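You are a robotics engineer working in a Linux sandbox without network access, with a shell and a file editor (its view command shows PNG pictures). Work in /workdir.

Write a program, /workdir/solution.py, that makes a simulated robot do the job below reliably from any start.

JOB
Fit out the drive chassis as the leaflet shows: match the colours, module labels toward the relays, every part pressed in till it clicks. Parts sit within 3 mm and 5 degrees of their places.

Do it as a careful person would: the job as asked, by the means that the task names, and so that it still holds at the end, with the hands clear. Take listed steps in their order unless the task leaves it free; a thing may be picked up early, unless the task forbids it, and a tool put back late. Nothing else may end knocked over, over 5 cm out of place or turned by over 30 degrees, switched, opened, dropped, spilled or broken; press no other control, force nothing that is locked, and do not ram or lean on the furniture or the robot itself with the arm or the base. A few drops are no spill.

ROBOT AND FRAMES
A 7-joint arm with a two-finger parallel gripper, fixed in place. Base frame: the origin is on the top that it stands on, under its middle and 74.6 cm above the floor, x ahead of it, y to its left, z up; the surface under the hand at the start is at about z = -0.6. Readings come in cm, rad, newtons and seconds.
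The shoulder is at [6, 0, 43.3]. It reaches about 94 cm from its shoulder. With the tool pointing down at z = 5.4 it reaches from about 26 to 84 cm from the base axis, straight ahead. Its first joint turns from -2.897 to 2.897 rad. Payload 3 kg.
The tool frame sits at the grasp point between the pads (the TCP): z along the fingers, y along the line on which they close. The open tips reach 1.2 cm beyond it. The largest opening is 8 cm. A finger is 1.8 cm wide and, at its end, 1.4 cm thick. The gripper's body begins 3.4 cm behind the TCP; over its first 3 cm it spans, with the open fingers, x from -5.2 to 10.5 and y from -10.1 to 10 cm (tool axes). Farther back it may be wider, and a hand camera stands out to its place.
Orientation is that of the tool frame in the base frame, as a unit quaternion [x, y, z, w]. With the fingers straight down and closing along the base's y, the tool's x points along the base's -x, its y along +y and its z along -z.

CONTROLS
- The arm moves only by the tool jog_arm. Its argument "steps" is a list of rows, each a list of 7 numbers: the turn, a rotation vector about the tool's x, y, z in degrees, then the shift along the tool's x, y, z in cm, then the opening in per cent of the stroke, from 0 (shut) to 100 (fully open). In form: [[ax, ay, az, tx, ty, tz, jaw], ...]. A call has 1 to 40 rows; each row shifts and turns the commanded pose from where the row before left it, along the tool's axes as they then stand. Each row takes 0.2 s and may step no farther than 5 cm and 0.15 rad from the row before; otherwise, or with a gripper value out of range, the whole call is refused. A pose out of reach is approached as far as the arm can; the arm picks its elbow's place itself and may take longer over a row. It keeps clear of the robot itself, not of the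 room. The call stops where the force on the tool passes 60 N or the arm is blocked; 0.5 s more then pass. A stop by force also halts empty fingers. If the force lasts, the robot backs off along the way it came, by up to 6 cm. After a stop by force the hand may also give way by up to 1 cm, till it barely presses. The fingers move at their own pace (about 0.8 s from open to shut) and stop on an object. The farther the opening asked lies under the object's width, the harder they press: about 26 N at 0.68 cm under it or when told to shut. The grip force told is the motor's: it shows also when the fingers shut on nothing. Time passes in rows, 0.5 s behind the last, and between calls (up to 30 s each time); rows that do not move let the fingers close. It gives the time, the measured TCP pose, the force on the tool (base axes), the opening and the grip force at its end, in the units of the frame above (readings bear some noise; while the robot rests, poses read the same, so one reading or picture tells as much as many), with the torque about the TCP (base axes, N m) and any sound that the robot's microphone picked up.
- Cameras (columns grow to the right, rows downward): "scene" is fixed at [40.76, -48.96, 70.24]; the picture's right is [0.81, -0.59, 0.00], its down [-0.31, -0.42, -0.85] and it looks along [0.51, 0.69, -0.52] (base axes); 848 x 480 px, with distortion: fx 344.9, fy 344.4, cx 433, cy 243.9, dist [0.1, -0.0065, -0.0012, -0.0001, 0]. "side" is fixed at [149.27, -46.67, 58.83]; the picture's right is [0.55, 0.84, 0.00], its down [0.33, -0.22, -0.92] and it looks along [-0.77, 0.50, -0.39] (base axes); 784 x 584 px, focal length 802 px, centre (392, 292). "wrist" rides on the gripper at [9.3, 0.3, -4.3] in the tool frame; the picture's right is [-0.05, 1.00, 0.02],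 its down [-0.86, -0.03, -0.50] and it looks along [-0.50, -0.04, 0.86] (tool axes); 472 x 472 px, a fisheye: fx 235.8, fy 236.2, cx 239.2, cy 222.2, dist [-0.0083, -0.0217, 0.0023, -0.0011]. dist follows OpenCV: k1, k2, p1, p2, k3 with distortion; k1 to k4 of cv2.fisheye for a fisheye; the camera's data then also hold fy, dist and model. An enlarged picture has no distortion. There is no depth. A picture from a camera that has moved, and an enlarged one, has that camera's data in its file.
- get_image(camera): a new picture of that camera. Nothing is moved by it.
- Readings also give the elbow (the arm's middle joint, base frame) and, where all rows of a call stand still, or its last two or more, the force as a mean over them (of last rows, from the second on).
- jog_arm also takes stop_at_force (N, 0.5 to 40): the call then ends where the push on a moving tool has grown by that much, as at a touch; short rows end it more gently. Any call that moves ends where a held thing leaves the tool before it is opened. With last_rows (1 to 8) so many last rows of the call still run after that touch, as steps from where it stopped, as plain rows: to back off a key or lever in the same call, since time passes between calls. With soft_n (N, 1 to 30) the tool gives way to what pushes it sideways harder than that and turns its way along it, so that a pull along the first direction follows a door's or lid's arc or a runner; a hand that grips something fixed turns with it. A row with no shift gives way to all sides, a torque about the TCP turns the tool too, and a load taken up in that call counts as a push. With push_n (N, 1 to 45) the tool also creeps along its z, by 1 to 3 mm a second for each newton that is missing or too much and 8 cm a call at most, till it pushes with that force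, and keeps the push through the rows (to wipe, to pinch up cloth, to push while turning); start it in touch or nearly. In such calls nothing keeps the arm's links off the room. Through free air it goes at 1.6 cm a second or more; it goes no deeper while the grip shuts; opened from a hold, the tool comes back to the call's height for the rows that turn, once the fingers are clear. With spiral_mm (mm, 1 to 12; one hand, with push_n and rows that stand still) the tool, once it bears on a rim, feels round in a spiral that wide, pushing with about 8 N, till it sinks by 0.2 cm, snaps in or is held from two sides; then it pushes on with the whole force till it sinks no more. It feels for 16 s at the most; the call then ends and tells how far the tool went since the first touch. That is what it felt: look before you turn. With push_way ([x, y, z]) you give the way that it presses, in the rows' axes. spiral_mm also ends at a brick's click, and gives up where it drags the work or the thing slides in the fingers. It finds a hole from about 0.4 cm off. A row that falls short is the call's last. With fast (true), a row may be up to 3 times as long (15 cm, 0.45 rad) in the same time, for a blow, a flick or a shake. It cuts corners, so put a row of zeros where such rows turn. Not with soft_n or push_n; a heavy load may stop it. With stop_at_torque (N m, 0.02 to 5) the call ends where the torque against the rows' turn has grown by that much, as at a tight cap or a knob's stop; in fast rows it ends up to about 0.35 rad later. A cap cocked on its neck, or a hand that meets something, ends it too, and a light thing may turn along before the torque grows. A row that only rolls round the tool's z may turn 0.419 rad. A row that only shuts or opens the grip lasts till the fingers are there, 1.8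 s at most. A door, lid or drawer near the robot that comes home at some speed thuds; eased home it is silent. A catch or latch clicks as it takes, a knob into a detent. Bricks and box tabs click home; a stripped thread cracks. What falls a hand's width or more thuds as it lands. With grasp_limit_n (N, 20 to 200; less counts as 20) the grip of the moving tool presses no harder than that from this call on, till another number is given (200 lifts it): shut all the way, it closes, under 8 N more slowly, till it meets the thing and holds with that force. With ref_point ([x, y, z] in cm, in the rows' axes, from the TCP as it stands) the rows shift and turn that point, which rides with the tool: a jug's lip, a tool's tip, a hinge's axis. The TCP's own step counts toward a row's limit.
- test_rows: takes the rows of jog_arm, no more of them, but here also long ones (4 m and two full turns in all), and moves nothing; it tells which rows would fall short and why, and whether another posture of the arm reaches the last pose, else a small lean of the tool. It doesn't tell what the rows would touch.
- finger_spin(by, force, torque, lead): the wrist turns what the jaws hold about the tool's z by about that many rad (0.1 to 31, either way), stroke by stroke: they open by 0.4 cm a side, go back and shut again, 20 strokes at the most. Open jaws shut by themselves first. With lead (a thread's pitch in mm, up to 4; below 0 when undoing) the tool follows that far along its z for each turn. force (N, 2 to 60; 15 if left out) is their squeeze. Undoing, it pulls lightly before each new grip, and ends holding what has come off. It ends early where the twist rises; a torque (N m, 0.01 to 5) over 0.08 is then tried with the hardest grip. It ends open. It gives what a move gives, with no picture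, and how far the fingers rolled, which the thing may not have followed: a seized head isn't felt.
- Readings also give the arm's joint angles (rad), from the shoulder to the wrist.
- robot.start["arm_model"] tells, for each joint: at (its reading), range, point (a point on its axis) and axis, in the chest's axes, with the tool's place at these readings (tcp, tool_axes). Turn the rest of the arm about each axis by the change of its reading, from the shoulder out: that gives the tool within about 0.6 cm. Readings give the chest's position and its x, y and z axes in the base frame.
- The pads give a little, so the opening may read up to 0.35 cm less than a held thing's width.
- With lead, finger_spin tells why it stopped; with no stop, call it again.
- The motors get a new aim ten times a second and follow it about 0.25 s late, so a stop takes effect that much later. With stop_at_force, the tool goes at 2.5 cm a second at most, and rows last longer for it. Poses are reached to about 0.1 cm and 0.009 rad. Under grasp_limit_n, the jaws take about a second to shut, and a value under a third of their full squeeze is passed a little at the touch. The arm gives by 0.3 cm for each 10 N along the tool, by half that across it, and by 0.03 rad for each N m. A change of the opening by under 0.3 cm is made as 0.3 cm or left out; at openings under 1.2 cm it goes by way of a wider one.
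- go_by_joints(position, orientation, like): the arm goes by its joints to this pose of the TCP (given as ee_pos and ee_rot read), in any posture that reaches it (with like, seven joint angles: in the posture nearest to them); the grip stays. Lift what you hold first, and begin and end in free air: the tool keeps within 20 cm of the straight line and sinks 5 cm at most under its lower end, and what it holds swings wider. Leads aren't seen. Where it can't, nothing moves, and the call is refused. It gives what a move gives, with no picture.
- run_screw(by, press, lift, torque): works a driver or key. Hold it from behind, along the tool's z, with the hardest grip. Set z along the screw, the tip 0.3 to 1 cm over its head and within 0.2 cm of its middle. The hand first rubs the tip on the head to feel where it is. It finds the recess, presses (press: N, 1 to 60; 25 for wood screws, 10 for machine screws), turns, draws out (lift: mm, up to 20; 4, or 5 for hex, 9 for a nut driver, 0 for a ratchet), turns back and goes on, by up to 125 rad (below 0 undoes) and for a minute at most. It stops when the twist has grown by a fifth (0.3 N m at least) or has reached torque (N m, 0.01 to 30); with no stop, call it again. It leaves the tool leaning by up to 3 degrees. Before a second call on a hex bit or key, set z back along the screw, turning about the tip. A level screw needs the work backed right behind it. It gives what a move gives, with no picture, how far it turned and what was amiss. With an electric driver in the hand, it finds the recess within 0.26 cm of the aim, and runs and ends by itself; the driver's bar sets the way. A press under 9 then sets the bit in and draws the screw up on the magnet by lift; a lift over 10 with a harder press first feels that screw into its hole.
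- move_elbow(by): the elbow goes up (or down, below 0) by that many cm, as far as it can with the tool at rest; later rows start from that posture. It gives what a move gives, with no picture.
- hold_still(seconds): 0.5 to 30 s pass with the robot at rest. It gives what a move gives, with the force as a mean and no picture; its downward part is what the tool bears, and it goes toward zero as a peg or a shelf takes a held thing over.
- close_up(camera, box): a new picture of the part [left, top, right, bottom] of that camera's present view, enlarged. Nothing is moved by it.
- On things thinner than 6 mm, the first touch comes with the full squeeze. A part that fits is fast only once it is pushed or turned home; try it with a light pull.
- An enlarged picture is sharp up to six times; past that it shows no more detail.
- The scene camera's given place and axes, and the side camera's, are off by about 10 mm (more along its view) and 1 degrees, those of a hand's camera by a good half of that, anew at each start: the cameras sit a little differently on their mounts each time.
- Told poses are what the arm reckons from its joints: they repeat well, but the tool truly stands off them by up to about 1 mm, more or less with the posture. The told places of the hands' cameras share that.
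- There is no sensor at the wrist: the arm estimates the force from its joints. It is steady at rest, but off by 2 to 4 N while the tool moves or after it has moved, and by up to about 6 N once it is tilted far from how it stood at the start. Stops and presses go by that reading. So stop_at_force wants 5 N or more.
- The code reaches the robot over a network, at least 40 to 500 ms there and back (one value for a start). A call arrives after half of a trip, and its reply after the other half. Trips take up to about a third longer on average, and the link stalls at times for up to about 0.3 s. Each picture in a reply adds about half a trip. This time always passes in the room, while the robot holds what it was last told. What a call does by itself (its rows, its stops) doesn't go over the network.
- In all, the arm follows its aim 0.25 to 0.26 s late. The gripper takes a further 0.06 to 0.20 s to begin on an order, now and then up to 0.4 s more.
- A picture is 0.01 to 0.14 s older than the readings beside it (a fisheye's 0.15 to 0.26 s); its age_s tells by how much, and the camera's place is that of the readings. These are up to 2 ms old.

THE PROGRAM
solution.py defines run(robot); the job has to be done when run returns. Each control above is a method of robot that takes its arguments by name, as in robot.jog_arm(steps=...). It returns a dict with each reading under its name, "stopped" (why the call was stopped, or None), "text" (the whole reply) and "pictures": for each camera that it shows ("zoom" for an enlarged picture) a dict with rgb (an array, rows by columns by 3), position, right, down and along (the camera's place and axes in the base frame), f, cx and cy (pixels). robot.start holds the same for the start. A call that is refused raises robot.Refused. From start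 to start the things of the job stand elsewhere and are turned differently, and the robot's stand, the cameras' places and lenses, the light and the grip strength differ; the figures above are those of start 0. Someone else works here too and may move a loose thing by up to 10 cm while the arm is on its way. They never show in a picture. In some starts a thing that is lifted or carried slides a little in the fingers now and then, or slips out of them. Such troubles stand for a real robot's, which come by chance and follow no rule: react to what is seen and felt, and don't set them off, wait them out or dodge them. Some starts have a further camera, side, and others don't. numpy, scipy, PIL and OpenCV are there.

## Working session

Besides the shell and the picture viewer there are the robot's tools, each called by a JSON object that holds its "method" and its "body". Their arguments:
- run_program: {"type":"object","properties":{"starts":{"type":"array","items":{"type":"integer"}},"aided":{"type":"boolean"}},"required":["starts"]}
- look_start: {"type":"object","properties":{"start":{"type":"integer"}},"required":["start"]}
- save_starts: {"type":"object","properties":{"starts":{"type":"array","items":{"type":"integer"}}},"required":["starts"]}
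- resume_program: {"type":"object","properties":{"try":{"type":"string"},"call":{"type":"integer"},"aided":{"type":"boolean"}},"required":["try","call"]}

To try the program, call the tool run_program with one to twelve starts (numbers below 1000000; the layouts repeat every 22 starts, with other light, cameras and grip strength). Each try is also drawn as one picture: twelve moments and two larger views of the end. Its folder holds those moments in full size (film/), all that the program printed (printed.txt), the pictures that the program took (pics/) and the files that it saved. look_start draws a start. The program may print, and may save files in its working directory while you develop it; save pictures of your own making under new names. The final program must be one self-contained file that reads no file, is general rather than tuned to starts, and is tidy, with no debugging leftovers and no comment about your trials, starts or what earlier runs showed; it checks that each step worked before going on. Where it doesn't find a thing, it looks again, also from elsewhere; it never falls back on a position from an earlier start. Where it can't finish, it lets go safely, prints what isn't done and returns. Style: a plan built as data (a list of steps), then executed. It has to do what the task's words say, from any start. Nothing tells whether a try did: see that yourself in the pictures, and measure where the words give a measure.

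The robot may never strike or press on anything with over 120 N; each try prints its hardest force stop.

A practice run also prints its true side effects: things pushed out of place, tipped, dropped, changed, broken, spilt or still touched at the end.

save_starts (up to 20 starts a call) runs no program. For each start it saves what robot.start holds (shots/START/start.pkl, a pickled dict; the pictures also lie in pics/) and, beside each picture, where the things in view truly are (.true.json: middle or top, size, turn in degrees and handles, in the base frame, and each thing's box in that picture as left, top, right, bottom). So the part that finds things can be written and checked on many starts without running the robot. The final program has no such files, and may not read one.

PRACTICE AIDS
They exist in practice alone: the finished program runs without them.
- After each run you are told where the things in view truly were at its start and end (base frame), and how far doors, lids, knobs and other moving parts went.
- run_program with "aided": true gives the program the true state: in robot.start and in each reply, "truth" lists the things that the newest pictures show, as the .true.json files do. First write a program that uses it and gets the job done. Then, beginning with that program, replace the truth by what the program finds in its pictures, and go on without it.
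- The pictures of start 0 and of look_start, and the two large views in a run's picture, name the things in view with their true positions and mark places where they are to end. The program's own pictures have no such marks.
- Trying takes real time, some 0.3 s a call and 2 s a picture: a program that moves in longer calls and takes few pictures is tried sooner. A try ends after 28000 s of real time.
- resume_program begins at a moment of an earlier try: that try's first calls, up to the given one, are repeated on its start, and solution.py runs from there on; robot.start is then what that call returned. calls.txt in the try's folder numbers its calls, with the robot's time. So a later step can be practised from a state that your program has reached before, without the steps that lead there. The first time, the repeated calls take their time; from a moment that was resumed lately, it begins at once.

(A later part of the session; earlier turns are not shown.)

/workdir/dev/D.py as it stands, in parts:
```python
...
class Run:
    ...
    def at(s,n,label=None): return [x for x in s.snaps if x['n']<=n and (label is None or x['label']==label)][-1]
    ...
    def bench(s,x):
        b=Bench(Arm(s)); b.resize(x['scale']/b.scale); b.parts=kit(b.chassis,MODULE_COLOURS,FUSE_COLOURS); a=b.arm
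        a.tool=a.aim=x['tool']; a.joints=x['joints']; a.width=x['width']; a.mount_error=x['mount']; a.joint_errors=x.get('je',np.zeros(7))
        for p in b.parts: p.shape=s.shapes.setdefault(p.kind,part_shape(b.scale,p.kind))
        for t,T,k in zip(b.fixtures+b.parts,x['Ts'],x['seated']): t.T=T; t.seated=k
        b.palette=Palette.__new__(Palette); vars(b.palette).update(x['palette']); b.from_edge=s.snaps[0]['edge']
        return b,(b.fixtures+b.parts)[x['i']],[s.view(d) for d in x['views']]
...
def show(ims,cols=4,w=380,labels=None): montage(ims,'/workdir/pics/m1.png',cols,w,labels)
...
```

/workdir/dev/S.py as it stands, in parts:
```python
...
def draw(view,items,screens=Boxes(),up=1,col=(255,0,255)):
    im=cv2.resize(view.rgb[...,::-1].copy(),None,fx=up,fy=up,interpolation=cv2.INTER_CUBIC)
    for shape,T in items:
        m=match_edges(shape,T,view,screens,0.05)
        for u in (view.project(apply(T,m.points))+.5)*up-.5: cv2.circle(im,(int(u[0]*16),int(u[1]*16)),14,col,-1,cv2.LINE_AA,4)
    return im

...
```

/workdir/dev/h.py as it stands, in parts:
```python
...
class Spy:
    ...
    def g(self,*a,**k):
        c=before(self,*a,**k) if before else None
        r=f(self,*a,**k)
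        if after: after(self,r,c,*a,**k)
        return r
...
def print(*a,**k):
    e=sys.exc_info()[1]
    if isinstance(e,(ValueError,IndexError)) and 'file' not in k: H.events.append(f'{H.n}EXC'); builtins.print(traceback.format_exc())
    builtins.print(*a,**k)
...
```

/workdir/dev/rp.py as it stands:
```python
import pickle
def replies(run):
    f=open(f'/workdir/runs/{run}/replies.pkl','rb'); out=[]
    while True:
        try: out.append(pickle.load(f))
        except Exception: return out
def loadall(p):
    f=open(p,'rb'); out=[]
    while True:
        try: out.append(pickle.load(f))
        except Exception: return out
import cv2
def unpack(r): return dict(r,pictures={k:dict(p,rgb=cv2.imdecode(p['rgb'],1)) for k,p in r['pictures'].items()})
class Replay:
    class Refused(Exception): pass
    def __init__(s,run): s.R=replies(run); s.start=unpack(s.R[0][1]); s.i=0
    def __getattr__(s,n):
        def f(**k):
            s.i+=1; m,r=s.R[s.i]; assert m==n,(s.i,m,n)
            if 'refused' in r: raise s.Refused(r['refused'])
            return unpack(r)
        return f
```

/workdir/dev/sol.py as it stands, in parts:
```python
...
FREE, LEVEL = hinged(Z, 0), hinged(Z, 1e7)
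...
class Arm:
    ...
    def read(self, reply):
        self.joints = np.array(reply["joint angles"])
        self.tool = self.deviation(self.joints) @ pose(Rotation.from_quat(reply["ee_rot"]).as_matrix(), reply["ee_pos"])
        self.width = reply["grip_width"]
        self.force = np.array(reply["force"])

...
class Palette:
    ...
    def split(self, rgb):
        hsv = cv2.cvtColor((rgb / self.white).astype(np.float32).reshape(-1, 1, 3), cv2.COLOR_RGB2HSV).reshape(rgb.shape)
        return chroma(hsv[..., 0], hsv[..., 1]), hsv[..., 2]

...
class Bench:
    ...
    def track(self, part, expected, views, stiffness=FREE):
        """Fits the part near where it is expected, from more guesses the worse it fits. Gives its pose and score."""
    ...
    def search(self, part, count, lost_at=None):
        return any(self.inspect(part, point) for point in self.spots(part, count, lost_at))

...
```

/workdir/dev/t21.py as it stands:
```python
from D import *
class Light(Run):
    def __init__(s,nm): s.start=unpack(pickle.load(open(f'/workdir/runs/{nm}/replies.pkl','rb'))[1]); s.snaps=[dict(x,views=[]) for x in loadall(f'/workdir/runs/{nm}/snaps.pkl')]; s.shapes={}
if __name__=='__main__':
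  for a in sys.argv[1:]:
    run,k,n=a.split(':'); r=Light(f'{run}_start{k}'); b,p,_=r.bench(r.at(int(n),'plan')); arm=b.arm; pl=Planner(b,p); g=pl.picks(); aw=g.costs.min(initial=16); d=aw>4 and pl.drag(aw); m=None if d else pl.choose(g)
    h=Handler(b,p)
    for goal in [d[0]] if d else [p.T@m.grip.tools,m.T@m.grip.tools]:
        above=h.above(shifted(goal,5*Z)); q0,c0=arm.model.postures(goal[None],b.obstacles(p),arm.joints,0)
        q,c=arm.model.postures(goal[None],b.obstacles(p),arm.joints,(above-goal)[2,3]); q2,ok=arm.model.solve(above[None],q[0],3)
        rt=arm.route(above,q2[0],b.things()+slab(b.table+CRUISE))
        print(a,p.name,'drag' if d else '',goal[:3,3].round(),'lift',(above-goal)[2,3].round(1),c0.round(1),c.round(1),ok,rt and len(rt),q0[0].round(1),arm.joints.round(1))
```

```bash
cd /workdir/dev && export OMP_NUM_THREADS=1 OPENBLAS_NUM_THREADS=1; python3 a19.py 018 020 022; W=140 ./lg 022_start180 1915 2075 '\. (go_|hol)' | head -70
```

```text
018:143 208 modu x+0/+0 jog t2+1.4 z10 len0 off1 r53
018:143 344 modu y+45/-45 go_ t4+1.6 z17 len0 off10 r36
018:143 1311 fuse x+0/+0 jog t0+2.1 z5 len0 off0 r68
018:145 464 plug y-31/+60 jog t0+2.2 z3 len0 off1 r65
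018:149 258 modu x+0/+0 go_ t4+2.3 z13 len18 off0 r56
018:149 424 modu x+0/+0 go_ t4+1.9 z15 len7 off0 r55
018:149 1235 fuse x+0/+0 go_ t4+2.0 z15 len20 off3 r57
018:149 1287 fuse y-37/+56 go_ t10+2.2 z18 len1 off10 r66
018:149 1422 fuse y+48/-37 jog t12+3.1 z9 len0 off0 r61
018:149 1514 fuse y+2/-4 jog t0+1.6 z3 len0 off0 r47
018:149 1537 fuse y+3/+3 go_ t6+1.8 z13 len19 off1 r54
018:153 773 plug x+0/+0 go_ t4+2.1 z13 len16 off0 r63
018:153 913 K3 x+0/+0 jog t2+1.3 z10 len0 off2 r62
018:160 235 modu y+44/-45 go_ t8+1.8 z18 len3 off4 r56
018:160 734 K1 x+1/+0 go_ t10+2.9 z13 len12 off8 r51
018:160 1094 fuse y+52/-30 go_ t10+1.5 z13 len0 off13 r76
018:163 453 plug x+0/+0 jog t0+1.7 z6 len0 off0 r58
018:163 876 fuse y+0/+0 go_ t4+0.8 z13 len0 off0 r58
020:167 399 modu y-37/+52 jog t2+0.5 z6 len0 off0 r56
020:167 435 modu y+45/-45 jog t15+1.2 z12 len0 off4 r53
020:167 554 modu y-30/+60 jog t2+1.6 z11 len0 off1 r56
020:167 585 modu y+52/-37 jog t2+1.6 z10 len0 off0 r56
020:167 739 plug y+0/+0 go_ t6+2.1 z13 len15 off1 r59
020:167 793 plug x+0/+0 go_ t4+2.2 z13 len40 off2 r52
020:167 1025 K2 x+0/+0 go_ t4+2.4 z14 len48 off2 r56
020:169 202 modu x+17/+0 go_ t4+2.5 z16 len41 off2 r60
020:169 783 K1 x+1/+0 jog t2+1.6 z12 len0 off8 r50
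020:171 542 plug y+0/+0 go_ t5+2.2 z12 len18 off18 r70
020:171 1119 fuse y+55/-30 jog t2+2.5 z12 len0 off0 r57
020:173 755 plug x+0/+0 go_ t4+1.1 z12 len7 off0 r37
020:173 1090 K3 y-30/+60 go_ t12+1.2 z14 len1 off16 r39
020:173 1183 K3 x+46/-45 go_ t38+10.2 z25 len4 offnan rnan
020:174 319 modu y+30/-60 jog t11+3.1 z11 len0 off6 r56
020:174 477 plug y-16/-15 go_ t4+1.8 z13 len38 off3 r67
020:175 518 plug z+29/+30 go_ t5+3.0 z14 len32 off13 r89
020:175 1216 batt y+6/+7 jog t8+1.3 z11 len0 off0 r64
022:176 1469 K2 x+0/+0 jog t0+1.9 z6 len0 off4 r42
022:176 1832 fuse y+47/-37 go_ t6+2.4 z18 len14 off31 r94
022:180 1924 plug y+0/+0 go_ t4+2.3 z12 len53 off14 r45
022:180 2249 plug y+0/+0 jog t10+1.4 z9 len0 off3 r59
022:181 283 modu x+0/+0 go_ t4+1.9 z13 len8 off9 r63
022:181 1059 plug y-30/+60 jog t20+3.3 z8 len0 off1 r53
022:181 1256 K1 x+45/-45 go_ t8+1.9 z15 len1 off1 r60
022:181 1309 K1 x+7/+7 jog t2+2.0 z12 len0 off4 r56
022:181 1505 K3 x+0/+0 jog t15+4.1 z9 len0 off0 r57
[1916] sight 0.96 d[-0.01 0.03 -0.01] r[ 0. -0. 0.]
[1917] . jog 17 12 [54.83 35.88 2.22] F [1. 2. 2.] w 4.7 0 
[1918] sight 0.89 d[ 0.01 -0. 0.01] r[ 0. -0. -0.]
[1919] . jog 1 [54.82 35.88 1.93] F [1. 2. 3.] w 4.7 0 
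[1920] . jog 6 8 [54.86 35.79 0.69] F [-0. 2. 3.] w 4.7 0 
[1921] truth white terminal plug (54.9, 36.4, -0.2) -164.0 90
[1921] . jog 1 [54.87 35.79 0.7 ] F [-0. 2. 3.] w 3.01 25 
[1922] truth white terminal plug (54.9, 36.4, 1.8) 33.0 90
[1922] truth clock battery (38.6, 51.2, 2.6) 118.0 0
[1922] . jog 6 [54.84 35.8 2.68] F [1. 1. 0.] w 3.01 25 
[1923] truth white terminal plug (54.8, 36.4, 9.5) 82.0 94
[1923] . jog 7 [54.79 35.86 10.67] F [ 0. -0. -3.] w 3.01 25 
[1924] truth white terminal plug (46.1, -19.6, -0.2) 23.0 88
[1924] SETBACK the held thing left the tool; the commanded pose is now the measured one
white plug: the held thing left the tool; the commanded pose is now the measured one
[1925] truth white terminal plug (46.0, -19.7, -0.2) 23.0 90
[1926] . jog 1 [ 60.25 -16.42 12.28] F [ 0. 0. -0.] w 0.0 7 
[1926] let go at [ 60.76 -16.7 11.4 ] up[ 1. -0. -0.01] in holder [-30.1 0.49 4.43] click True
[1932] INSPECT white plug [ 60.76 -16.7 0.03] 0.16 None
[1984] INSPECT white plug [ 46.5 -19.5 0.13] 0.94 [ 46.04 -19.66 -0.2 ] up[ 1. 0. -0.01]
[1984] PLAN white plug y+0/+0 o1.0 w3.07>lie:15 tcp[0.91 0. 0. ] to[ 51. -32. -0.2] 2089
[1985] . jog 1 [ 51.08 -16.72 13.53] F [0. 1. 1.] w 4.12 0 
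[1989] sight 0.89 d[-0.01 0.01 0.05] r[ 0. -0. 0.]
[1990] . jog 17 12 [ 46.1 -19.68 2.45] F [0. 2. 1.] w 4.12 0 
[1991] sight 0.86 d[ 0.01 0.01 -0.04] r[ 0. -0. -0.1]
[1992] truth yellow terminal plug (58.6, -3.5, 1.7) -119.0 90
[1992] . jog 2 [ 46.17 -19.61 2.25] F [-2. 0. 11.] w 4.12 0 
[1993] . jog 6 8 [ 46.2 -19.65 2.24] F [-1. 1. 8.] w 4.12 1 stopped in row 3: touch
[1993] SETBACK the fingers met something
white plug: the fingers met something
[1994] truth yellow terminal plug (58.6, -3.5, 1.7) 71.0 90
[1995] . jog 5 [ 46.15 -19.67 4.21] F [-0. 2. 1.] w 4.12 0 
[1996] . jog 6 [ 46.16 -19.6 10.71] F [ 1. 2. -0.] w 4.12 0 
[2002] INSPECT white plug [ 46.04 -19.64 -0.19] 0.88 [ 46.04 -19.65 -0.21] up[1. 0. 0.]
[2002] PLAN white plug y+0/+0 o1.0 w3.07>lie:15 tcp[0.91 0. 0. ] to[ 51. -32. -0.2] 2109
[2003] . jog 1 [ 47.21 -26.77 13.21] F [ 0. 2. -0.] w 4.12 0 
[2007] sight 0.95 d[0. 0. 0.01] r[-0. 0. 0.1]
[2008] . jog 17 12 [ 46.09 -19.67 2.27] F [1. 1. 1.] w 4.12 0 
[2009] sight 0.95 d[-0.01 -0.01 -0.03] r[-0. 0. -0.1]
[2010] truth yellow terminal plug (58.6, -3.5, 1.7) -125.0 90
[2010] . jog 2 [ 46.13 -19.68 2.21] F [1. 1. 8.] w 4.1 0 
[2011] . jog 6 8 [ 46.14 -19.7 2.21] F [ 0. 1. -0.] w 4.12 1 stopped in row 3: touch
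[2011] SETBACK the fingers met something
white plug: the fingers met something
[2013] . jog 6 [ 46.03 -19.7 4.13] F [2. 1. 0.] w 4.12 0 
[2014] . jog 6 [ 46.07 -19.55 10.69] F [ 1. 1. -1.] w 4.12 0 
[2020] INSPECT white plug [ 46.03 -19.65 -0.23] 0.97 [ 46.03 -19.66 -0.2 ] up[ 1. -0. -0.02]
[2020] PLAN white plug y+30/+30 o1.0 w3.07>lie:17 tcp[1.27 0. 0.15] to[ 51. -32. -0.2] 2130
[2021] . jog 1 [ 53.12 -20.82 13.16] F [ 0. 0. -1.] w 4.12 0 
[2026] sight 0.89 d[ 0.01 -0.01 -0. ] r[ 0. -0. 0.]
[2027] . jog 17 12 [ 46.2 -19.6 2.66] F [0. 1. 1.] w 4.12 0 
[2028] sight 0.92 d[-0.02 0.02 0.03] r[ 0. -0. -0.1]
[2029] . jog 1 [ 46.27 -19.58 2.49] F [-0. 2. 7.] w 4.12 0 
[2030] truth yellow terminal plug (58.6, -3.5, 1.7) 72.0 90
[2030] . jog 5 8 [ 46.25 -19.57 2.49] F [-1. 2. 2.] w 4.12 0 stopped in row 2: touch
[2030] SETBACK the fingers met something
white plug: the fingers met something
[2031] truth yellow terminal plug (58.6, -3.5, 1.7) 115.0 90
[2032] . jog 6 [ 46.24 -19.59 4.49] F [ 0. 1. -1.] w 4.12 0 
[2033] . jog 6 [ 46.17 -19.49 11.02] F [-0. 1. 0.] w 4.12 0 
[2039] INSPECT white plug [ 46.03 -19.66 -0.18] 0.88 [ 46.03 -19.66 -0.17] up[ 1. 0. -0.]
[2039] PLAN white plug y+37/+37 o1.0 w3.07>lie:17 tcp[ 1.25 0. -0.18] to[ 51. -32. -0.2] 2150
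[2040] . jog 1 [ 47.21 -26.76 13.24] F [2. 2. 1.] w 4.12 0 
[2045] sight 0.96 d[ 0.05 0.01 -0.01] r[-0. 0. -0.]
[2046] . jog 16 12 [ 45.97 -19.72 2.59] F [-1. 1. 4.] w 4.12 0 
[2047] sight 0.94 d[-0.01 0.01 0.05] r[-0. 0. 0.]
[2048] truth yellow terminal plug (58.6, -3.5, 1.7) 106.0 90
[2048] . jog 1 [ 45.94 -19.76 2.49] F [-1. -0. 6.] w 4.12 0 
[2049] truth yellow terminal plug (58.6, -3.5, 1.7) 126.0 90
[2049] . jog 5 8 [ 45.94 -19.76 2.47] F [0. 1. 3.] w 4.12 0 stopped in row 3: touch
```

```bash
cd /workdir/dev && export OMP_NUM_THREADS=1 OPENBLAS_NUM_THREADS=1; cat > t24.py <<'E'
from t21 import *
import glob
for d in sorted(glob.glob('/workdir/runs/0[12][028]_start1[4-9]*')):
    try: r=Light(d.split('/')[-1])
    except Exception as e: print(d,e); continue
    last=None; out=[]
    for x in r.snaps:
        if x['label']!='plan': continue
        m=''.join('.' if T is not None else 'N' for T in x['Ts'][4:])
        if m!=last: out.append(f"{x['n']}:{m}"); last=m
    if any('N' in o for o in out): print(d[-12:],*out)
E
python3 t24.py;  grep -n "INSPECT white module" ../runs/022_start180/log.txt | cut -c1-150; grep -c SETBACK ../runs/022_start180/log.txt; grep "SETBACK" ../runs/022_start180/log.txt | cut -c1-50 | tr '\n' ';'
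```

```text
018_start144 211:...N.......... 503:..............
020_start167 244:N.........N.N. 296:..........N.N. 1184:............N. 1428:..............
020_start173 212:.............. 1149:...........N.. 1571:..........N...
022_start180 193:.............. 865:...N..........
121:[145] INSPECT white module [ 44.5  -23.     0.47] 0.98 [ 44.63 -22.71   0.25] up[-1.   -0.01 -0.  ]
797:[1040] INSPECT white module [ 48.03 -35.02   2.14] 0.93 [ 48.07 -34.99   2.01] up[-0. -0.  1.]
27
[385] SETBACK it wasn't found;[545] SETBACK it wasn't found;[706] SETBACK it wasn't found;[865] SETBACK it wasn't found;[882] SETBACK FORCED;[983] SETBACK FORCED;[1173] SETBACK FORCED;[1431] SETBACK it wasn't found;[1592] SETBACK it wasn't found;[1751] SETBACK it wasn't found;[1912] SETBACK it wasn't found;[1924] SETBACK the held thing left the tool; the c;[1993] SETBACK the fingers met something;[2011] SETBACK the fingers met something;[2030] SETBACK the fingers met something;[2049] SETBACK the fingers met something;[2071] SETBACK the fingers met something;[2094] SETBACK the fingers met something;[2143] SETBACK FORCED;[2249] SETBACK stopped in row 5: the held thing le;[2399] SETBACK FORCED;[2642] SETBACK FORCED;[2873] SETBACK FORCED;[3169] SETBACK it wasn't found;[3330] SETBACK it wasn't found;[3490] SETBACK it wasn't found;[3650] SETBACK it wasn't found;
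```

```bash
cd /workdir/dev && cat src/60_parts.py
```

```text
# ---------------------------------------------------------------- finding the parts

TINTS = {
    "yellow": [(56, 0.35), (54, 0.55), (48, 0.75)],
    "orange": [(29, 0.37), (30, 0.55), (24, 0.75)],
    "red": [(357, 0.45), (2, 0.65), (5, 0.85)],
    "teal": [(187, 0.46), (186, 0.6), (185, 0.78)],
    "blue": [(225, 0.66), (225, 0.8)],
    "purple": [(250, 0.58)],
    "neutral": [(0, 0.0), (207, 0.11), (212, 0.24)],
}


def chroma(hue, saturation):
    return saturation * np.exp(1j * DEG * hue)


class Palette:
    """Tells the parts' colours from each other and from the mat and the trays, by hue and saturation."""

    def __init__(self, white, mat, tray):
        self.white = 255 * white / white.mean()
        self.tints = {name: [chroma(*tint) for tint in tints] for name, tints in TINTS.items()}
        self.tints.update(mat=[self.split(mat)[0]], tray=[self.split(tray)[0]])

    def split(self, rgb):
        hsv = cv2.cvtColor((rgb / self.white).astype(np.float32).reshape(-1, 1, 3), cv2.COLOR_RGB2HSV).reshape(rgb.shape)
        return chroma(hsv[..., 0], hsv[..., 1]), hsv[..., 2]

    def likeness(self, colour, rgb):
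        """From 0 to 1, how much the pixels look like the colour."""
        if not rgb.size:
            return np.zeros(rgb.shape[:-1])
        tint, value = self.split(rgb)
        away = {name: np.min([np.abs(tint - t) for t in tints], 0) for name, tints in self.tints.items()}
        own = away.pop(colour if colour in away else "neutral")
        darkest = {"white": 0.4, "grey": 0.2, "blue": 0.22}.get(colour, 0.15)
        return np.clip(0.5 + 10 * (np.min(list(away.values()), 0) - own), 0, 1) * np.clip(2 * value / darkest - 1.5, 0, 1)

    def fits(self, colour, rgb, shares):
        """From 0 to 1, how well a surface fits the colour. Where it mirrors the mat or a tray, it tells nothing."""
        mirrored = self.likeness("mat", rgb) + self.likeness("tray", rgb)
        return min(1, shares @ (2 * self.likeness(colour, rgb) + 0.7 * mirrored))


def body_colours(shape, T, views, screens):
    """What the views show on the shape's visible body, and each sample's share of it."""
    body = shape.skin[shape.paint == "body"]
    points, normals = apply(T, body[:, :3]), body[:, 3:] @ T[:3, :3].T
    screens, colours, weights = screens + shape.solids.grown(-0.06).moved(T), [], []
    for view in views:
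        pixels = view.project(points)
        colours.append(sample(view.rgb, pixels))
        weights.append(dot(normals, unit(view.eye - points)).clip(0) * view.shows(pixels)
                       * ((screens + view.hand).first_hit(view.eye, points - view.eye) > 1))
    return np.concatenate(colours), np.concatenate(weights) / (np.sum(weights) + 1)


def directions(count):
    """Unit vectors spread evenly over the sphere."""
    z, angle = np.linspace(1, -1, count), 2.39996 * np.arange(count)
    return np.c_[np.sqrt(1 - z ** 2) * np.cos(angle), np.sqrt(1 - z ** 2) * np.sin(angle), z]


def orientations(kind, resting):
    """Orientations to try: those on one of its faces, or all. Only a module has a front and a back."""
    ups = np.array([Z, -Z, X, Y, -X, -Y]) if resting else directions(110)
    ups = ups if kind == "module" else ups[ups[:, 0] + ups[:, 1] >= 0]
    return np.concatenate([with_up(up, np.arange(0, 360, 10 if resting else 15)) for up in ups])


ASPECTS = directions(150)


@cache
def aspects(shape):
    """For each direction of view, the weights of the shape's edge points and of its skin points."""
    inner, edges, skins = shape.solids.grown(-0.06), [], []
    for eye in 20 * ASPECTS:
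        points, _, weight = shape.edges_from(eye)
        edges.append(~shape.fine * weight * (inner.first_hit(eye, points - eye) > 1))
        points, normals = shape.skin[:, :3], shape.skin[:, 3:]
        skins.append(dot(normals, unit(eye - points)).clip(0) * (inner.first_hit(eye, points - eye) > 1))
    return np.array(edges), np.array(skins)


def votes(shape, turns, centre, offsets, view, likeness):
    """How well the view's edges and colours speak for the shape, as orientations by offsets from the centre."""
    cell, side = 1.3 * shape.spacing, 56
    sight, distance = unit(view.eye - centre), np.linalg.norm(view.eye - centre)
    axes = with_up(sight, [0])[0]
    ticks = (np.arange(side) - side // 2) * cell
    pixels = view.project(centre + ticks[None, :, None] * axes[0] + ticks[:, None, None] * axes[1])
    blur = 0.45 * cell * view.resolution(centre)
    laid = sample(cv2.GaussianBlur(view.rgb.astype(np.float32), (0, 0), blur), pixels)
    edges = doubled_edges(laid)
    layers = cv2.GaussianBlur(np.dstack([edges.real, edges.imag, 2 * likeness(laid) - 1]).astype(np.float32), (0, 0), 0.6)

    def cells(points):
        at = np.round(points[..., :2] * distance / (distance - points[..., 2:]) / cell).astype(int)
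        return 3 * (at[..., 1] * side + at[..., 0])

    seen, count = axes @ turns, layers.size
    edge_weight, skin_weight = (weights[(seen[:, 2] @ ASPECTS.T).argmax(1)] for weights in aspects(shape))
    row, line = np.nonzero(edge_weight[:, ::2])
    at, along = (dot(seen[row], shape.lines[2 * line, None, k:k + 3]) for k in (0, 3))
    tangent = along[:, 0] + 1j * along[:, 1]
    doubled = edge_weight[row, 2 * line] * tangent ** 2 / (np.abs(tangent) + 1e-6)
    skin_weight = skin_weight * np.select([shape.paint == "body", shape.paint == "black"], [1, -0.5])
    skin_row, spot = np.nonzero(skin_weight)
    columns = np.r_[cells(at), cells(at) + 1, cells(dot(seen[skin_row], shape.skin[spot, None, :3])) + 2]
    used, columns = np.unique(columns, return_inverse=True)
    templates = csr_matrix((np.r_[doubled.real, doubled.imag, skin_weight[skin_row, spot]].astype(np.float32),
                            (np.r_[row, row, skin_row], columns)), (len(turns), len(used)))
    shifts, back = np.unique(cells(offsets @ axes.T), return_inverse=True)
    return (templates @ layers.ravel()[(used[:, None] + shifts + 3 * (side + 1) * (side // 2)) % count])[:, back]


def rough_poses(shape, turns, centre, views, likeness, count):
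    """The best few of these orientations, each at its best place near the centre."""
    offsets = 1.5 * shape.spacing * (np.indices((17, 17, 17)).reshape(3, -1).T - 8)
    offsets = offsets[np.linalg.norm(offsets, axis=1) < 13 * shape.spacing]
    score = sum(votes(shape, turns, centre, offsets, view, likeness) for view in views)
    best, found = score.max(1), []
    for _ in range(count):
        i = best.argmax()
        found.append(pose(turns[i], centre + offsets[score[i].argmax()]))
        best[dot(turns, turns[i]).sum(1) > 1 + 2 * np.cos(28 * DEG)] = -np.inf
    return found
```

```bash
cd /workdir/dev && export OMP_NUM_THREADS=1 OPENBLAS_NUM_THREADS=1; grep "PLAN\|DRAG" ../runs/022_start180/log.txt | sed 's/  */ /g' | cut -c1-130 | head -22; W=140 ./lg 022_start180 2095 2125 '\. (go_|hol)' | head -20; cat > t23.py <<'E'
from D import *
r=Run('022_start180'); ims=[]
for n in (1918,1989,1991,2028):
    x=r.at(n,'sight'); b,p,views=r.bench(x)
    T,sc=b.track(p,x['T'],views,LEVEL)
    print(n,T[:3,3],T[:3,:3].T,x['tool'][:3,3],x['tool'][:3,1])
    ims+=[draw(v,[(p.shape,T)]) for v in views[-1:]]
show(ims)
E
python3 t23.py
```

```text
[193] DRAG teal module 6.0 ('[39.02 4.95 3.65] up[ 0.34 0. -0.94]', array([ 4.6 , -3.86, 0. ]))
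[865] DRAG yellow plug 5.9 None
[865] PLAN yellow plug z+0/+0 o1.6 w2.59>lie:19 tcp[0.91 0.52 0. ] to[58.5 -3.5 1.72] 952
[941] DRAG relay K1 6.0 ('[38.26 32.62 2.29] up[ 0. 0. -1.]', array([-2.25, -3.9 , 0. ]))
[963] PLAN white module y-30/+60 o1.6 w6.14>stand:6 tcp[-0.82 0. 0.94] to[ 48. -35. 2.01] 1052
[1040] PLAN white module x+0/+0 o1.6 w2.50>seat:1 tcp[0. 0.79 0.3 ] to[52.21 10.96 3.64] 1124
[1078] PLAN orange module y-29/+60 o1.6 w6.14>stand:7 tcp[-0.82 0. 0.94] to[ 54. -30.5 2.01] 1177
[1108] PLAN orange module x+0/+0 o1.6 w2.50>seat:1 tcp[0. 0.79 1.89] to[50.29 15.99 3.65] 1217
[1149] PLAN yellow module y+37/-52 o1.6 w6.14>stand:8 tcp[0.8 0. 2.56] to[ 54. -30.5 2.01] 1273
[1233] PLAN yellow module x+0/+0 o1.6 w2.50>seat:1 tcp[0. 0.79 1.89] to[48.41 21.02 3.64] 1364
[1912] PLAN white plug y+0/+0 o1.6 w3.07>lie:16 tcp[ 0.91 0. -0.52] to[ 54. -29. -0.2] 2022
[1984] PLAN white plug y+0/+0 o1.0 w3.07>lie:15 tcp[0.91 0. 0. ] to[ 51. -32. -0.2] 2089
[2002] PLAN white plug y+0/+0 o1.0 w3.07>lie:15 tcp[0.91 0. 0. ] to[ 51. -32. -0.2] 2109
[2020] PLAN white plug y+30/+30 o1.0 w3.07>lie:17 tcp[1.27 0. 0.15] to[ 51. -32. -0.2] 2130
[2039] PLAN white plug y+37/+37 o1.0 w3.07>lie:17 tcp[ 1.25 0. -0.18] to[ 51. -32. -0.2] 2150
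[2059] PLAN white plug y-22/-22 o1.0 w3.07>lie:17 tcp[1.29 0. 0.11] to[ 51. -32. -0.2] 2170
[2083] PLAN white plug y-29/-30 o1.0 w3.07>lie:17 tcp[ 1.07 0. -0.15] to[ 51. -32. -0.2] 2198
[2104] DRAG white plug 5.4 ('[ 46.04 -19.64 1.72] up[ 0. 0. -1.]', array([ 0.26, -1.48, 0. ]))
[2123] PLAN white plug y+52/-37 o1.6 w3.07>stand:11 tcp[1.2 0. 1.29] to[ 51. -32. 0.33] 2235
[2202] PLAN white plug x-2/+0 o1.6 w1.54>seat:1 tcp[0. 0. 1.35] to[51.03 10.52 7.14] 2310
[2233] PLAN orange plug y+0/+0 o1.6 w3.07>lie:16 tcp[0.91 0. 0.52] to[ 54. -29. -0.2] 2345
[2259] PLAN orange plug y-31/+60 o1.6 w3.07>stand:10 tcp[1.07 0. 1.72] to[ 52.5 -32. 0.33] 2375
[2096] . jog 6 [ 45.9 -19.75 4.32] F [-2. 2. -1.] w 4.12 0 
[2097] . jog 6 [ 45.91 -19.78 10.8 ] F [1. 0. 1.] w 4.12 0 
[2104] INSPECT white plug [ 46.04 -19.65 -0.21] 0.86 [ 46.04 -19.64 -0.25] up[ 1. -0.01 0. ]
[2104] DRAG white plug 5.4 ('[ 46.04 -19.64 1.72] up[ 0. 0. -1.]', array([ 0.26, -1.48, 0. ]))
[2105] . jog 1 [ 47.24 -26.76 13.19] F [2. 2. 0.] w 0.0 39 
[2108] sight 0.83 d[-0.03 0.03 0.11] r[-0. -0. -0.]
[2109] . jog 15 12 [ 46.11 -19.63 3.65] F [2. 2. 2.] w 0.0 39 
[2110] sight 0.79 d[-0. 0. 0.] r[-0. -0. 0.]
[2111] . jog 1 [ 46.08 -19.62 3.39] F [2. 1. 2.] w 0.0 40 
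[2112] truth white terminal plug (46.1, -19.7, -0.2) -21.0 90
[2112] . jog 19 7 [ 46.14 -19.71 1.85] F [-0. 0. 1.] w 0.0 39 stopped in row 17: touch
[2113] truth white terminal plug (46.2, -19.7, -0.2) -8.0 90
[2113] . jog 1 18.0 [ 46.18 -19.73 1.84] F [-2. 2. 8.] w 0.0 38 
[2114] truth white terminal plug (46.2, -20.3, -0.2) 13.0 90
[2114] . jog 2 18.0 [ 46.24 -20.35 1.83] F [-2. 2. 9.] w 0.0 40 
[2115] truth white terminal plug (46.4, -21.1, -0.2) 23.0 90
[2115] . jog 2 18.0 [ 46.42 -21.11 1.84] F [-1. 3. 8.] w 0.0 40 
[2116] truth white terminal plug (46.3, -21.1, -0.2) 23.0 90
[2116] . jog 5 [ 46.38 -21.15 3.47] F [-1. -0. -2.] w 0.0 39 
[2117] . jog 6 [ 46.32 -21.15 10.53] F [-0. 2. -0.] w 0.0 39 
1918 [54.921 36.385 -0.178] [[ 0.005  0.001  1.   ]
 [ 0.999 -0.041 -0.005]
 [ 0.041  0.999 -0.001]] [54.804 35.872  2.191] [-0.999  0.042  0.007]
1989 [ 46.031 -19.652  -0.154] [[ 0.013  0.007  1.   ]
 [ 0.392 -0.92   0.001]
 [ 0.92   0.392 -0.015]] [ 46.049 -19.688  10.719] [-0.392  0.92  -0.002]
1991 [ 46.037 -19.641  -0.191] [[ 0.013  0.007  1.   ]
 [ 0.391 -0.92   0.001]
 [ 0.92   0.391 -0.015]] [ 46.076 -19.666   2.43 ] [-0.392  0.92  -0.002]
2028 [ 46.026 -19.656  -0.175] [[ 0.015  0.006  1.   ]
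 [ 0.39  -0.921 -0.   ]
 [ 0.921  0.39  -0.016]] [ 46.177 -19.584   2.637] [-0.391  0.92   0.005]
```

View /workdir/pics/m1.png

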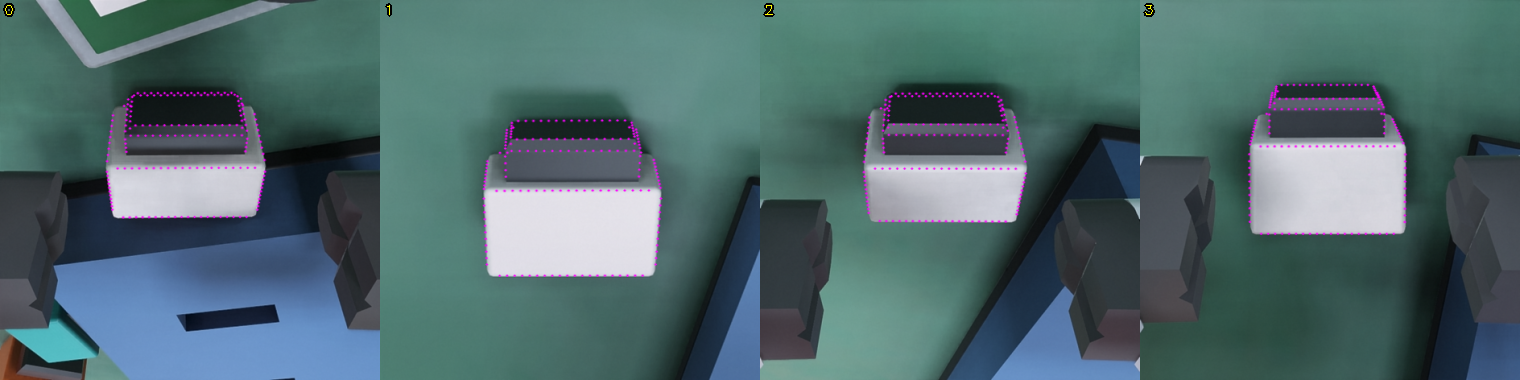

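```bash
cd /workdir/dev && export OMP_NUM_THREADS=1 OPENBLAS_NUM_THREADS=1; cat > a20.py <<'E'
import re,glob,numpy as np,sys
np.set_printoptions(precision=1,suppress=True,linewidth=200)
for r in sorted(sum((glob.glob(f'/workdir/runs/{p}_start*') for p in sys.argv[1:]),[])):
    L=open(r+'/log.txt').read().split('\n'); k=int(r.split('start')[1])
    for i,l in enumerate(L):
        m=re.match(r'\[(\d+)\] DRAG (\w+ module) (\S+) \(.*array\(\[(.*?)\]',l)
        if not m: continue
        before=[x for x in L[:i] if 'INSPECT '+m[2] in x and 'None' not in x][-1]
        after=next((x for x in L[i:] if 'INSPECT '+m[2] in x),'')
        f=lambda x:[np.array(g.split(),float) for g in re.findall(r'\[([-\d. e]+)\]',x)[2:]]
        b,a=f(before),f(after)
        j=L.index(after); F=[np.array(g.split(),float) for x in L[i:j] if '. jog' in x for g in re.findall(r'F \[(.*?)\]',x)]
        bd=[re.search(r'\(.*?\)',x)[0] for x in L[i:j] if 'module board' in x]
        print(r[-12:-9],k,'L%d'%(k%22),m[1],m[2][:5],m[3],'way',np.array(m[4].split(','),float)[:2],'at',b[0],'up',b[1].round(2).tolist(),'moved',a and (a[0]-b[0]),'Fh%.0f'%max(np.hypot(*x[:2]) for x in F),bd[:1]+bd[1:][-1:])
E
python3 a20.py 017 018 020 022
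```

```text
018 149 L17 192 orang 4.0 way [2.3 1.9] at [61.3 32.3  1.1] up [-1.0, 0.0, 0.01] moved [2.3 1.8 0.1] Fh4 []
018 151 L19 216 white inf way [-4.5 -7.8] at [80.3 43.1  3.2] up [-0.0, -0.27, 0.96] moved [-1.9 -3.7 -1.2] Fh5 []
018 151 L19 245 white 16.0 way [-8.9  1.6] at [78.5 39.4  2. ] up [-0.93, -0.36, 0.01] moved [] Fh4 []
018 151 L19 269 white 16.0 way [-8.9  1.6] at [78.5 39.4  2. ] up [-0.93, -0.36, 0.01] moved [] Fh4 []
018 151 L19 353 white 16.0 way [-8.9  1.6] at [78.  39.4  2.1] up [-0.92, -0.4, 0.01] moved [-0.  0.  0.] Fh4 []
018 151 L19 373 white 16.0 way [-8.9  1.6] at [78.  39.4  2.1] up [-0.92, -0.4, -0.0] moved [-0.1 -0.1  0. ] Fh6 []
018 151 L19 397 white 16.0 way [-8.9  1.6] at [77.9 39.3  2.2] up [-0.92, -0.4, 0.01] moved [-0.1 -0.1 -0. ] Fh5 []
018 151 L19 424 white 7.5 way [-8.9  1.6] at [77.9 39.2  2.1] up [-0.92, -0.39, -0.02] moved [ 0.2 -0.2 -0.1] Fh5 []
018 151 L19 448 white 8.1 way [-9.9  3.6] at [78.  39.   2.1] up [-0.93, -0.37, -0.01] moved [] Fh6 []
018 151 L19 522 white 16.0 way [-9.9  3.6] at [78.2 38.9  2.1] up [-0.93, -0.36, 0.03] moved [] Fh4 ['(67.5, 50.7, 0.7)']
018 151 L19 596 white 16.0 way [-9.9  3.6] at [78.3 37.8  2. ] up [-0.94, -0.34, 0.01] moved [] Fh7 []
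018 151 L19 672 white 16.0 way [-9.9  3.6] at [77.8 37.8  2. ] up [-0.94, -0.33, 0.05] moved [] Fh6 []
018 151 L19 748 white 7.8 way [-7.   2.6] at [76.6 37.9  2.3] up [-0.91, -0.42, 0.05] moved [] Fh4 []
018 151 L19 822 white 6.7 way [-7.8  4.5] at [76.6 37.8  2.2] up [-0.9, -0.43, 0.02] moved [] Fh4 []
018 151 L19 896 white 6.9 way [-9.1  5.2] at [76.8 37.6  2.2] up [-0.92, -0.4, 0.03] moved [] Fh4 []
018 151 L19 970 white 16.0 way [-8.   6.8] at [76.5 36.1  2.1] up [-0.93, -0.36, -0.01] moved [ 0.5  0.3 -0.1] Fh8 []
018 151 L19 996 white 7.8 way [-9.1  5.2] at [77.  36.4  2. ] up [-0.94, -0.35, 0.0] moved [-0.2 -0.2  0. ] Fh8 []
018 151 L19 1016 white 6.9 way [-9.1  5.2] at [76.8 36.2  2. ] up [-0.93, -0.36, 0.01] moved [] Fh8 []
018 154 L0 282 orang 4.3 way [5.9 1. ] at [31.2  6.9  0.6] up [1.0, 0.0, -0.0] moved [ 5.7  1.  -0. ] Fh13 []
020 164 L10 166 orang 4.5 way [4.5 0. ] at [ 69.  -10.8   1.1] up [1.0, 0.0, 0.0] moved [4.5 0.  0. ] Fh5 []
020 168 L14 239 orang 5.0 way [3.  0.5] at [71.8  6.3  1.1] up [1.0, 0.0, -0.0] moved [3.  0.6 0. ] Fh14 []
020 173 L19 235 white inf way [-4.5 -7.8] at [80.6 42.9  3.1] up [-0.01, -0.23, 0.97] moved [-1.1 -3.  -1.2] Fh4 []
020 173 L19 266 white 16.0 way [-10.3   1.8] at [79.5 39.9  1.9] up [-0.94, -0.34, -0.01] moved [-9.6  1.6  0.9] Fh7 []
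020 173 L19 290 white 16.0 way [-10.3   1.8] at [79.5 39.9  1.9] up [-0.94, -0.34, -0.01] moved [-9.6  1.6  0.9] Fh7 []
022 176 L0 344 orang 4.1 way [5.9 1. ] at [31.3  6.8  0.6] up [1.0, 0.0, -0.0] moved [ 0. -0.  0.] Fh2 []
022 180 L4 193 teal  6.0 way [ 4.6 -3.9] at [39.5  5.   0.9] up [0.97, -0.0, -0.22] moved [] Fh16 ['(54.6, -4.4, 0.0)', '(55.0, -4.7, 0.0)']
```

```bash
cd /workdir/dev && W=130 ./lg 022_start176 335 400 '\. (go_|hol)|truth' | head -48; grep -n "def fit_pose" -A32 src/30_view.py; grep -n "LEVEL\b" src/30_view.py | head -3
```

```text
[335] . jog 1 [48.55 4.83 4.94] F [-0. -1. 10.] w 2.52 20 
[336] . jog 1 [48.57 4.82 4.82] F [-2. 0. 13.] w 2.52 21 
[337] . jog 1 [48.53 4.82 4.73] F [-0. 0. 16.] w 2.52 20 
[338] . jog 1 [48.55 4.84 4.39] F [-0. 0. 10.] w 2.52 20 heard: snap
[339] . jog 1 [48.57 4.85 4.35] F [-1. -0. 14.] w 2.52 20 
[340] . jog 2 [48.57 4.86 4.35] F [-1. -1. 4.] w 2.52 20 
[340] push True True peak 15.5 left 0.03
[341] . jog 1 [48.57 4.86 4.35] F [ 0. -0. -0.] w 3.72 0 
[341] let go at [49.28 4.99 4.03] up[-0. -0. 1.] in holder [ 0.03 -0.07 0.03] click True
[342] . jog 6 [48.54 4.83 6.26] F [ 1. 1. -1.] w 3.72 0 
[343] . jog 4 [48.45 4.84 10.7 ] F [ 0. 1. -2.] w 3.72 0 
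[344] CHECK white module True 0.91
[344] DRAG orange module 4.1 ('[30.84 6.69 3.31] up[ 0.34 0. -0.94]', array([5.91, 1.04, 0. ]))
[345] . jog 1 [48.47 4.84 10.67] F [ 0. 1. -2.] w 0.0 32 
[349] sight 0.95 d[-0.01 -0. 0.02] r[-0. 0. -0.1]
[350] . jog 12 12 [30.85 6.72 5.08] F [ 1. 0. -1.] w 0.0 32 
[351] sight 0.96 d[ 0. -0. 0.01] r[-0. 0. 0.]
[352] . jog 1 [30.81 6.71 4.77] F [ 2. -0. -1.] w 0.0 32 
[353] . jog 19 7 [30.8 6.71 3.35] F [-0. -0. -1.] w 0.0 32 stopped in row 15: touch
[354] . jog 2 30.0 [30.81 6.72 3.38] F [ 2. -0. -0.] w 0.0 32 stopped in row 2: touch
[355] . jog 6 [30.82 6.71 5.34] F [ 0. 1. -2.] w 0.0 33 
[356] . jog 5 [30.76 6.72 10.83] F [ 1. 0. -3.] w 0.0 33 
[362] INSPECT orange module [31.26 6.81 0.67] 0.96 [31.3 6.79 0.63] up[ 1. -0. 0.01]
[362] DRAG orange module 4.2 None
[362] PLAN orange module y+0/+0 o1.6 w6.20>lie:15 tcp[1.99 0. 0.8 ] to[ 57. -12.5 0.58] 525
[363] . jog 1 [39.78 8.63 12.59] F [ 1. 2. -2.] w 7.85 0 
[367] sight 0.94 d[-0.03 0.02 -0.01] r[ 0. -0. -0.]
[368] . jog 15 12 [30.74 6.29 3.56] F [ 0. 0. -3.] w 7.85 0 
[369] sight 0.96 d[ 0. -0. -0.02] r[ 0. -0. 0.]
[370] . jog 2 [30.73 6.29 3.32] F [ 0. 0. -1.] w 7.85 0 
[371] . jog 3 8 [30.71 6.26 2.59] F [ 1. 2. -1.] w 7.85 0 
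[372] . jog 1 [30.7 6.18 2.55] F [ 1. 0. -1.] w 6.11 25 
[373] . jog 6 [30.74 6.21 4.53] F [ 1. 1. -2.] w 6.11 24 
[374] . jog 7 [30.72 6.25 12.56] F [ 0. -0. -1.] w 6.11 24 
[383] measure 0.96 d[ 0.04 -0.05 -0.04] r[-0.1 -0.3 -0. ] [ 57.02 -12.5 10.58] up[ 1. 0. -0.]
[384] . jog 16 15 [ 57.72 -12.84 4.88] F [ 2. 1. -1.] w 6.11 25 
[385] measure 0.97 d[-0. 0.06 0.11] r[-0. -0.1 0. ] [ 56.96 -12.47 2.85] up[ 1. -0. -0.]
[386] . jog 3 [ 57.73 -12.8 4.22] F [2. 0. 0.] w 6.11 24 
[387] . jog 2 [ 57.78 -12.81 3.94] F [ 1. 1. -1.] w 6.11 24 
[388] . jog 17 7 [ 57.78 -12.83 2.57] F [ 0. -0. 0.] w 6.11 24 stopped in row 15: touch
[389] . jog 1 [ 57.78 -12.83 2.57] F [ 0. -0. -0.] w 7.41 0 
[389] let go at [ 57.01 -12.46 0.54] up[ 1. -0. -0.] in holder [-24.94 -3.71 -3.56] click False
[390] . jog 5 [ 57.79 -12.8 4.56] F [ 0. 0. -1.] w 7.41 0 
[391] . jog 6 [ 57.69 -12.85 10.59] F [-1. 0. -1.] w 7.41 0 
[391] PLAN orange module y-30/+60 o1.6 w6.20>stand:6 tcp[0.82 0. 0.95] to[ 57. -12.5 2.32] 574
[392] . jog 1 [ 57.69 -12.85 10.56] F [-1. 0. -1.] w 7.81 0 
[397] sight 0.99 d[0.03 0.03 0.02] r[-0. 0. 0.1]
[398] . jog 15 12 [ 57.84 -12.94 3.78] F [-1. 1. -1.] w 7.81 0 
128:def fit_pose(shape, T, views, screens, reaches=(0.4, 0.25, 0.15, 0.1, 0.07), stiffness=FREE):
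129-    """Moves the shape onto the pictures' edges. Gives its pose and the share of its edges that agree."""
130-    first, matches = T, []
131-    for reach in reaches:
132-        matches = [match_edges(shape, T, view, screens, reach) for view in views]
133-        points, planes = (np.concatenate([getattr(m, key) for m in matches]) for key in ("points", "planes"))
134-        trust = np.concatenate([m.weight * m.strength for m in matches])
135-        for _ in range(3):
136-            misfit = np.concatenate([m.misfit(T) for m in matches])
137-            J = np.c_[np.cross(points @ T[:3, :3].T, planes), planes]
138-            weighted = J.T * trust * robust(misfit, 0.7 * reach)
139-            drift = np.r_[turn_vector(T[:3, :3] @ first[:3, :3].T), T[:3, 3] - first[:3, 3]]
140-            T = nudged(T, -np.linalg.solve(weighted @ J + stiffness, weighted @ misfit + stiffness @ drift))
141-    return T, sum(m.agreeing(T, reaches[-1]) for m in matches) / (sum(m.weight.sum() for m in matches) + 3)
142-
143-
144-def evidence(shape, T, views, screens):
145-    """The shape's edges that the views show, less those that they should show and don't."""
146-    matches = [match_edges(shape, T, view, screens, 0.07) for view in views]
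147-    return sum(2 * m.agreeing(T, 0.07) - m.weight.sum() for m in matches)
148-
149-
125:FREE, LEVEL = hinged(Z, 0), hinged(Z, 1e7)
```

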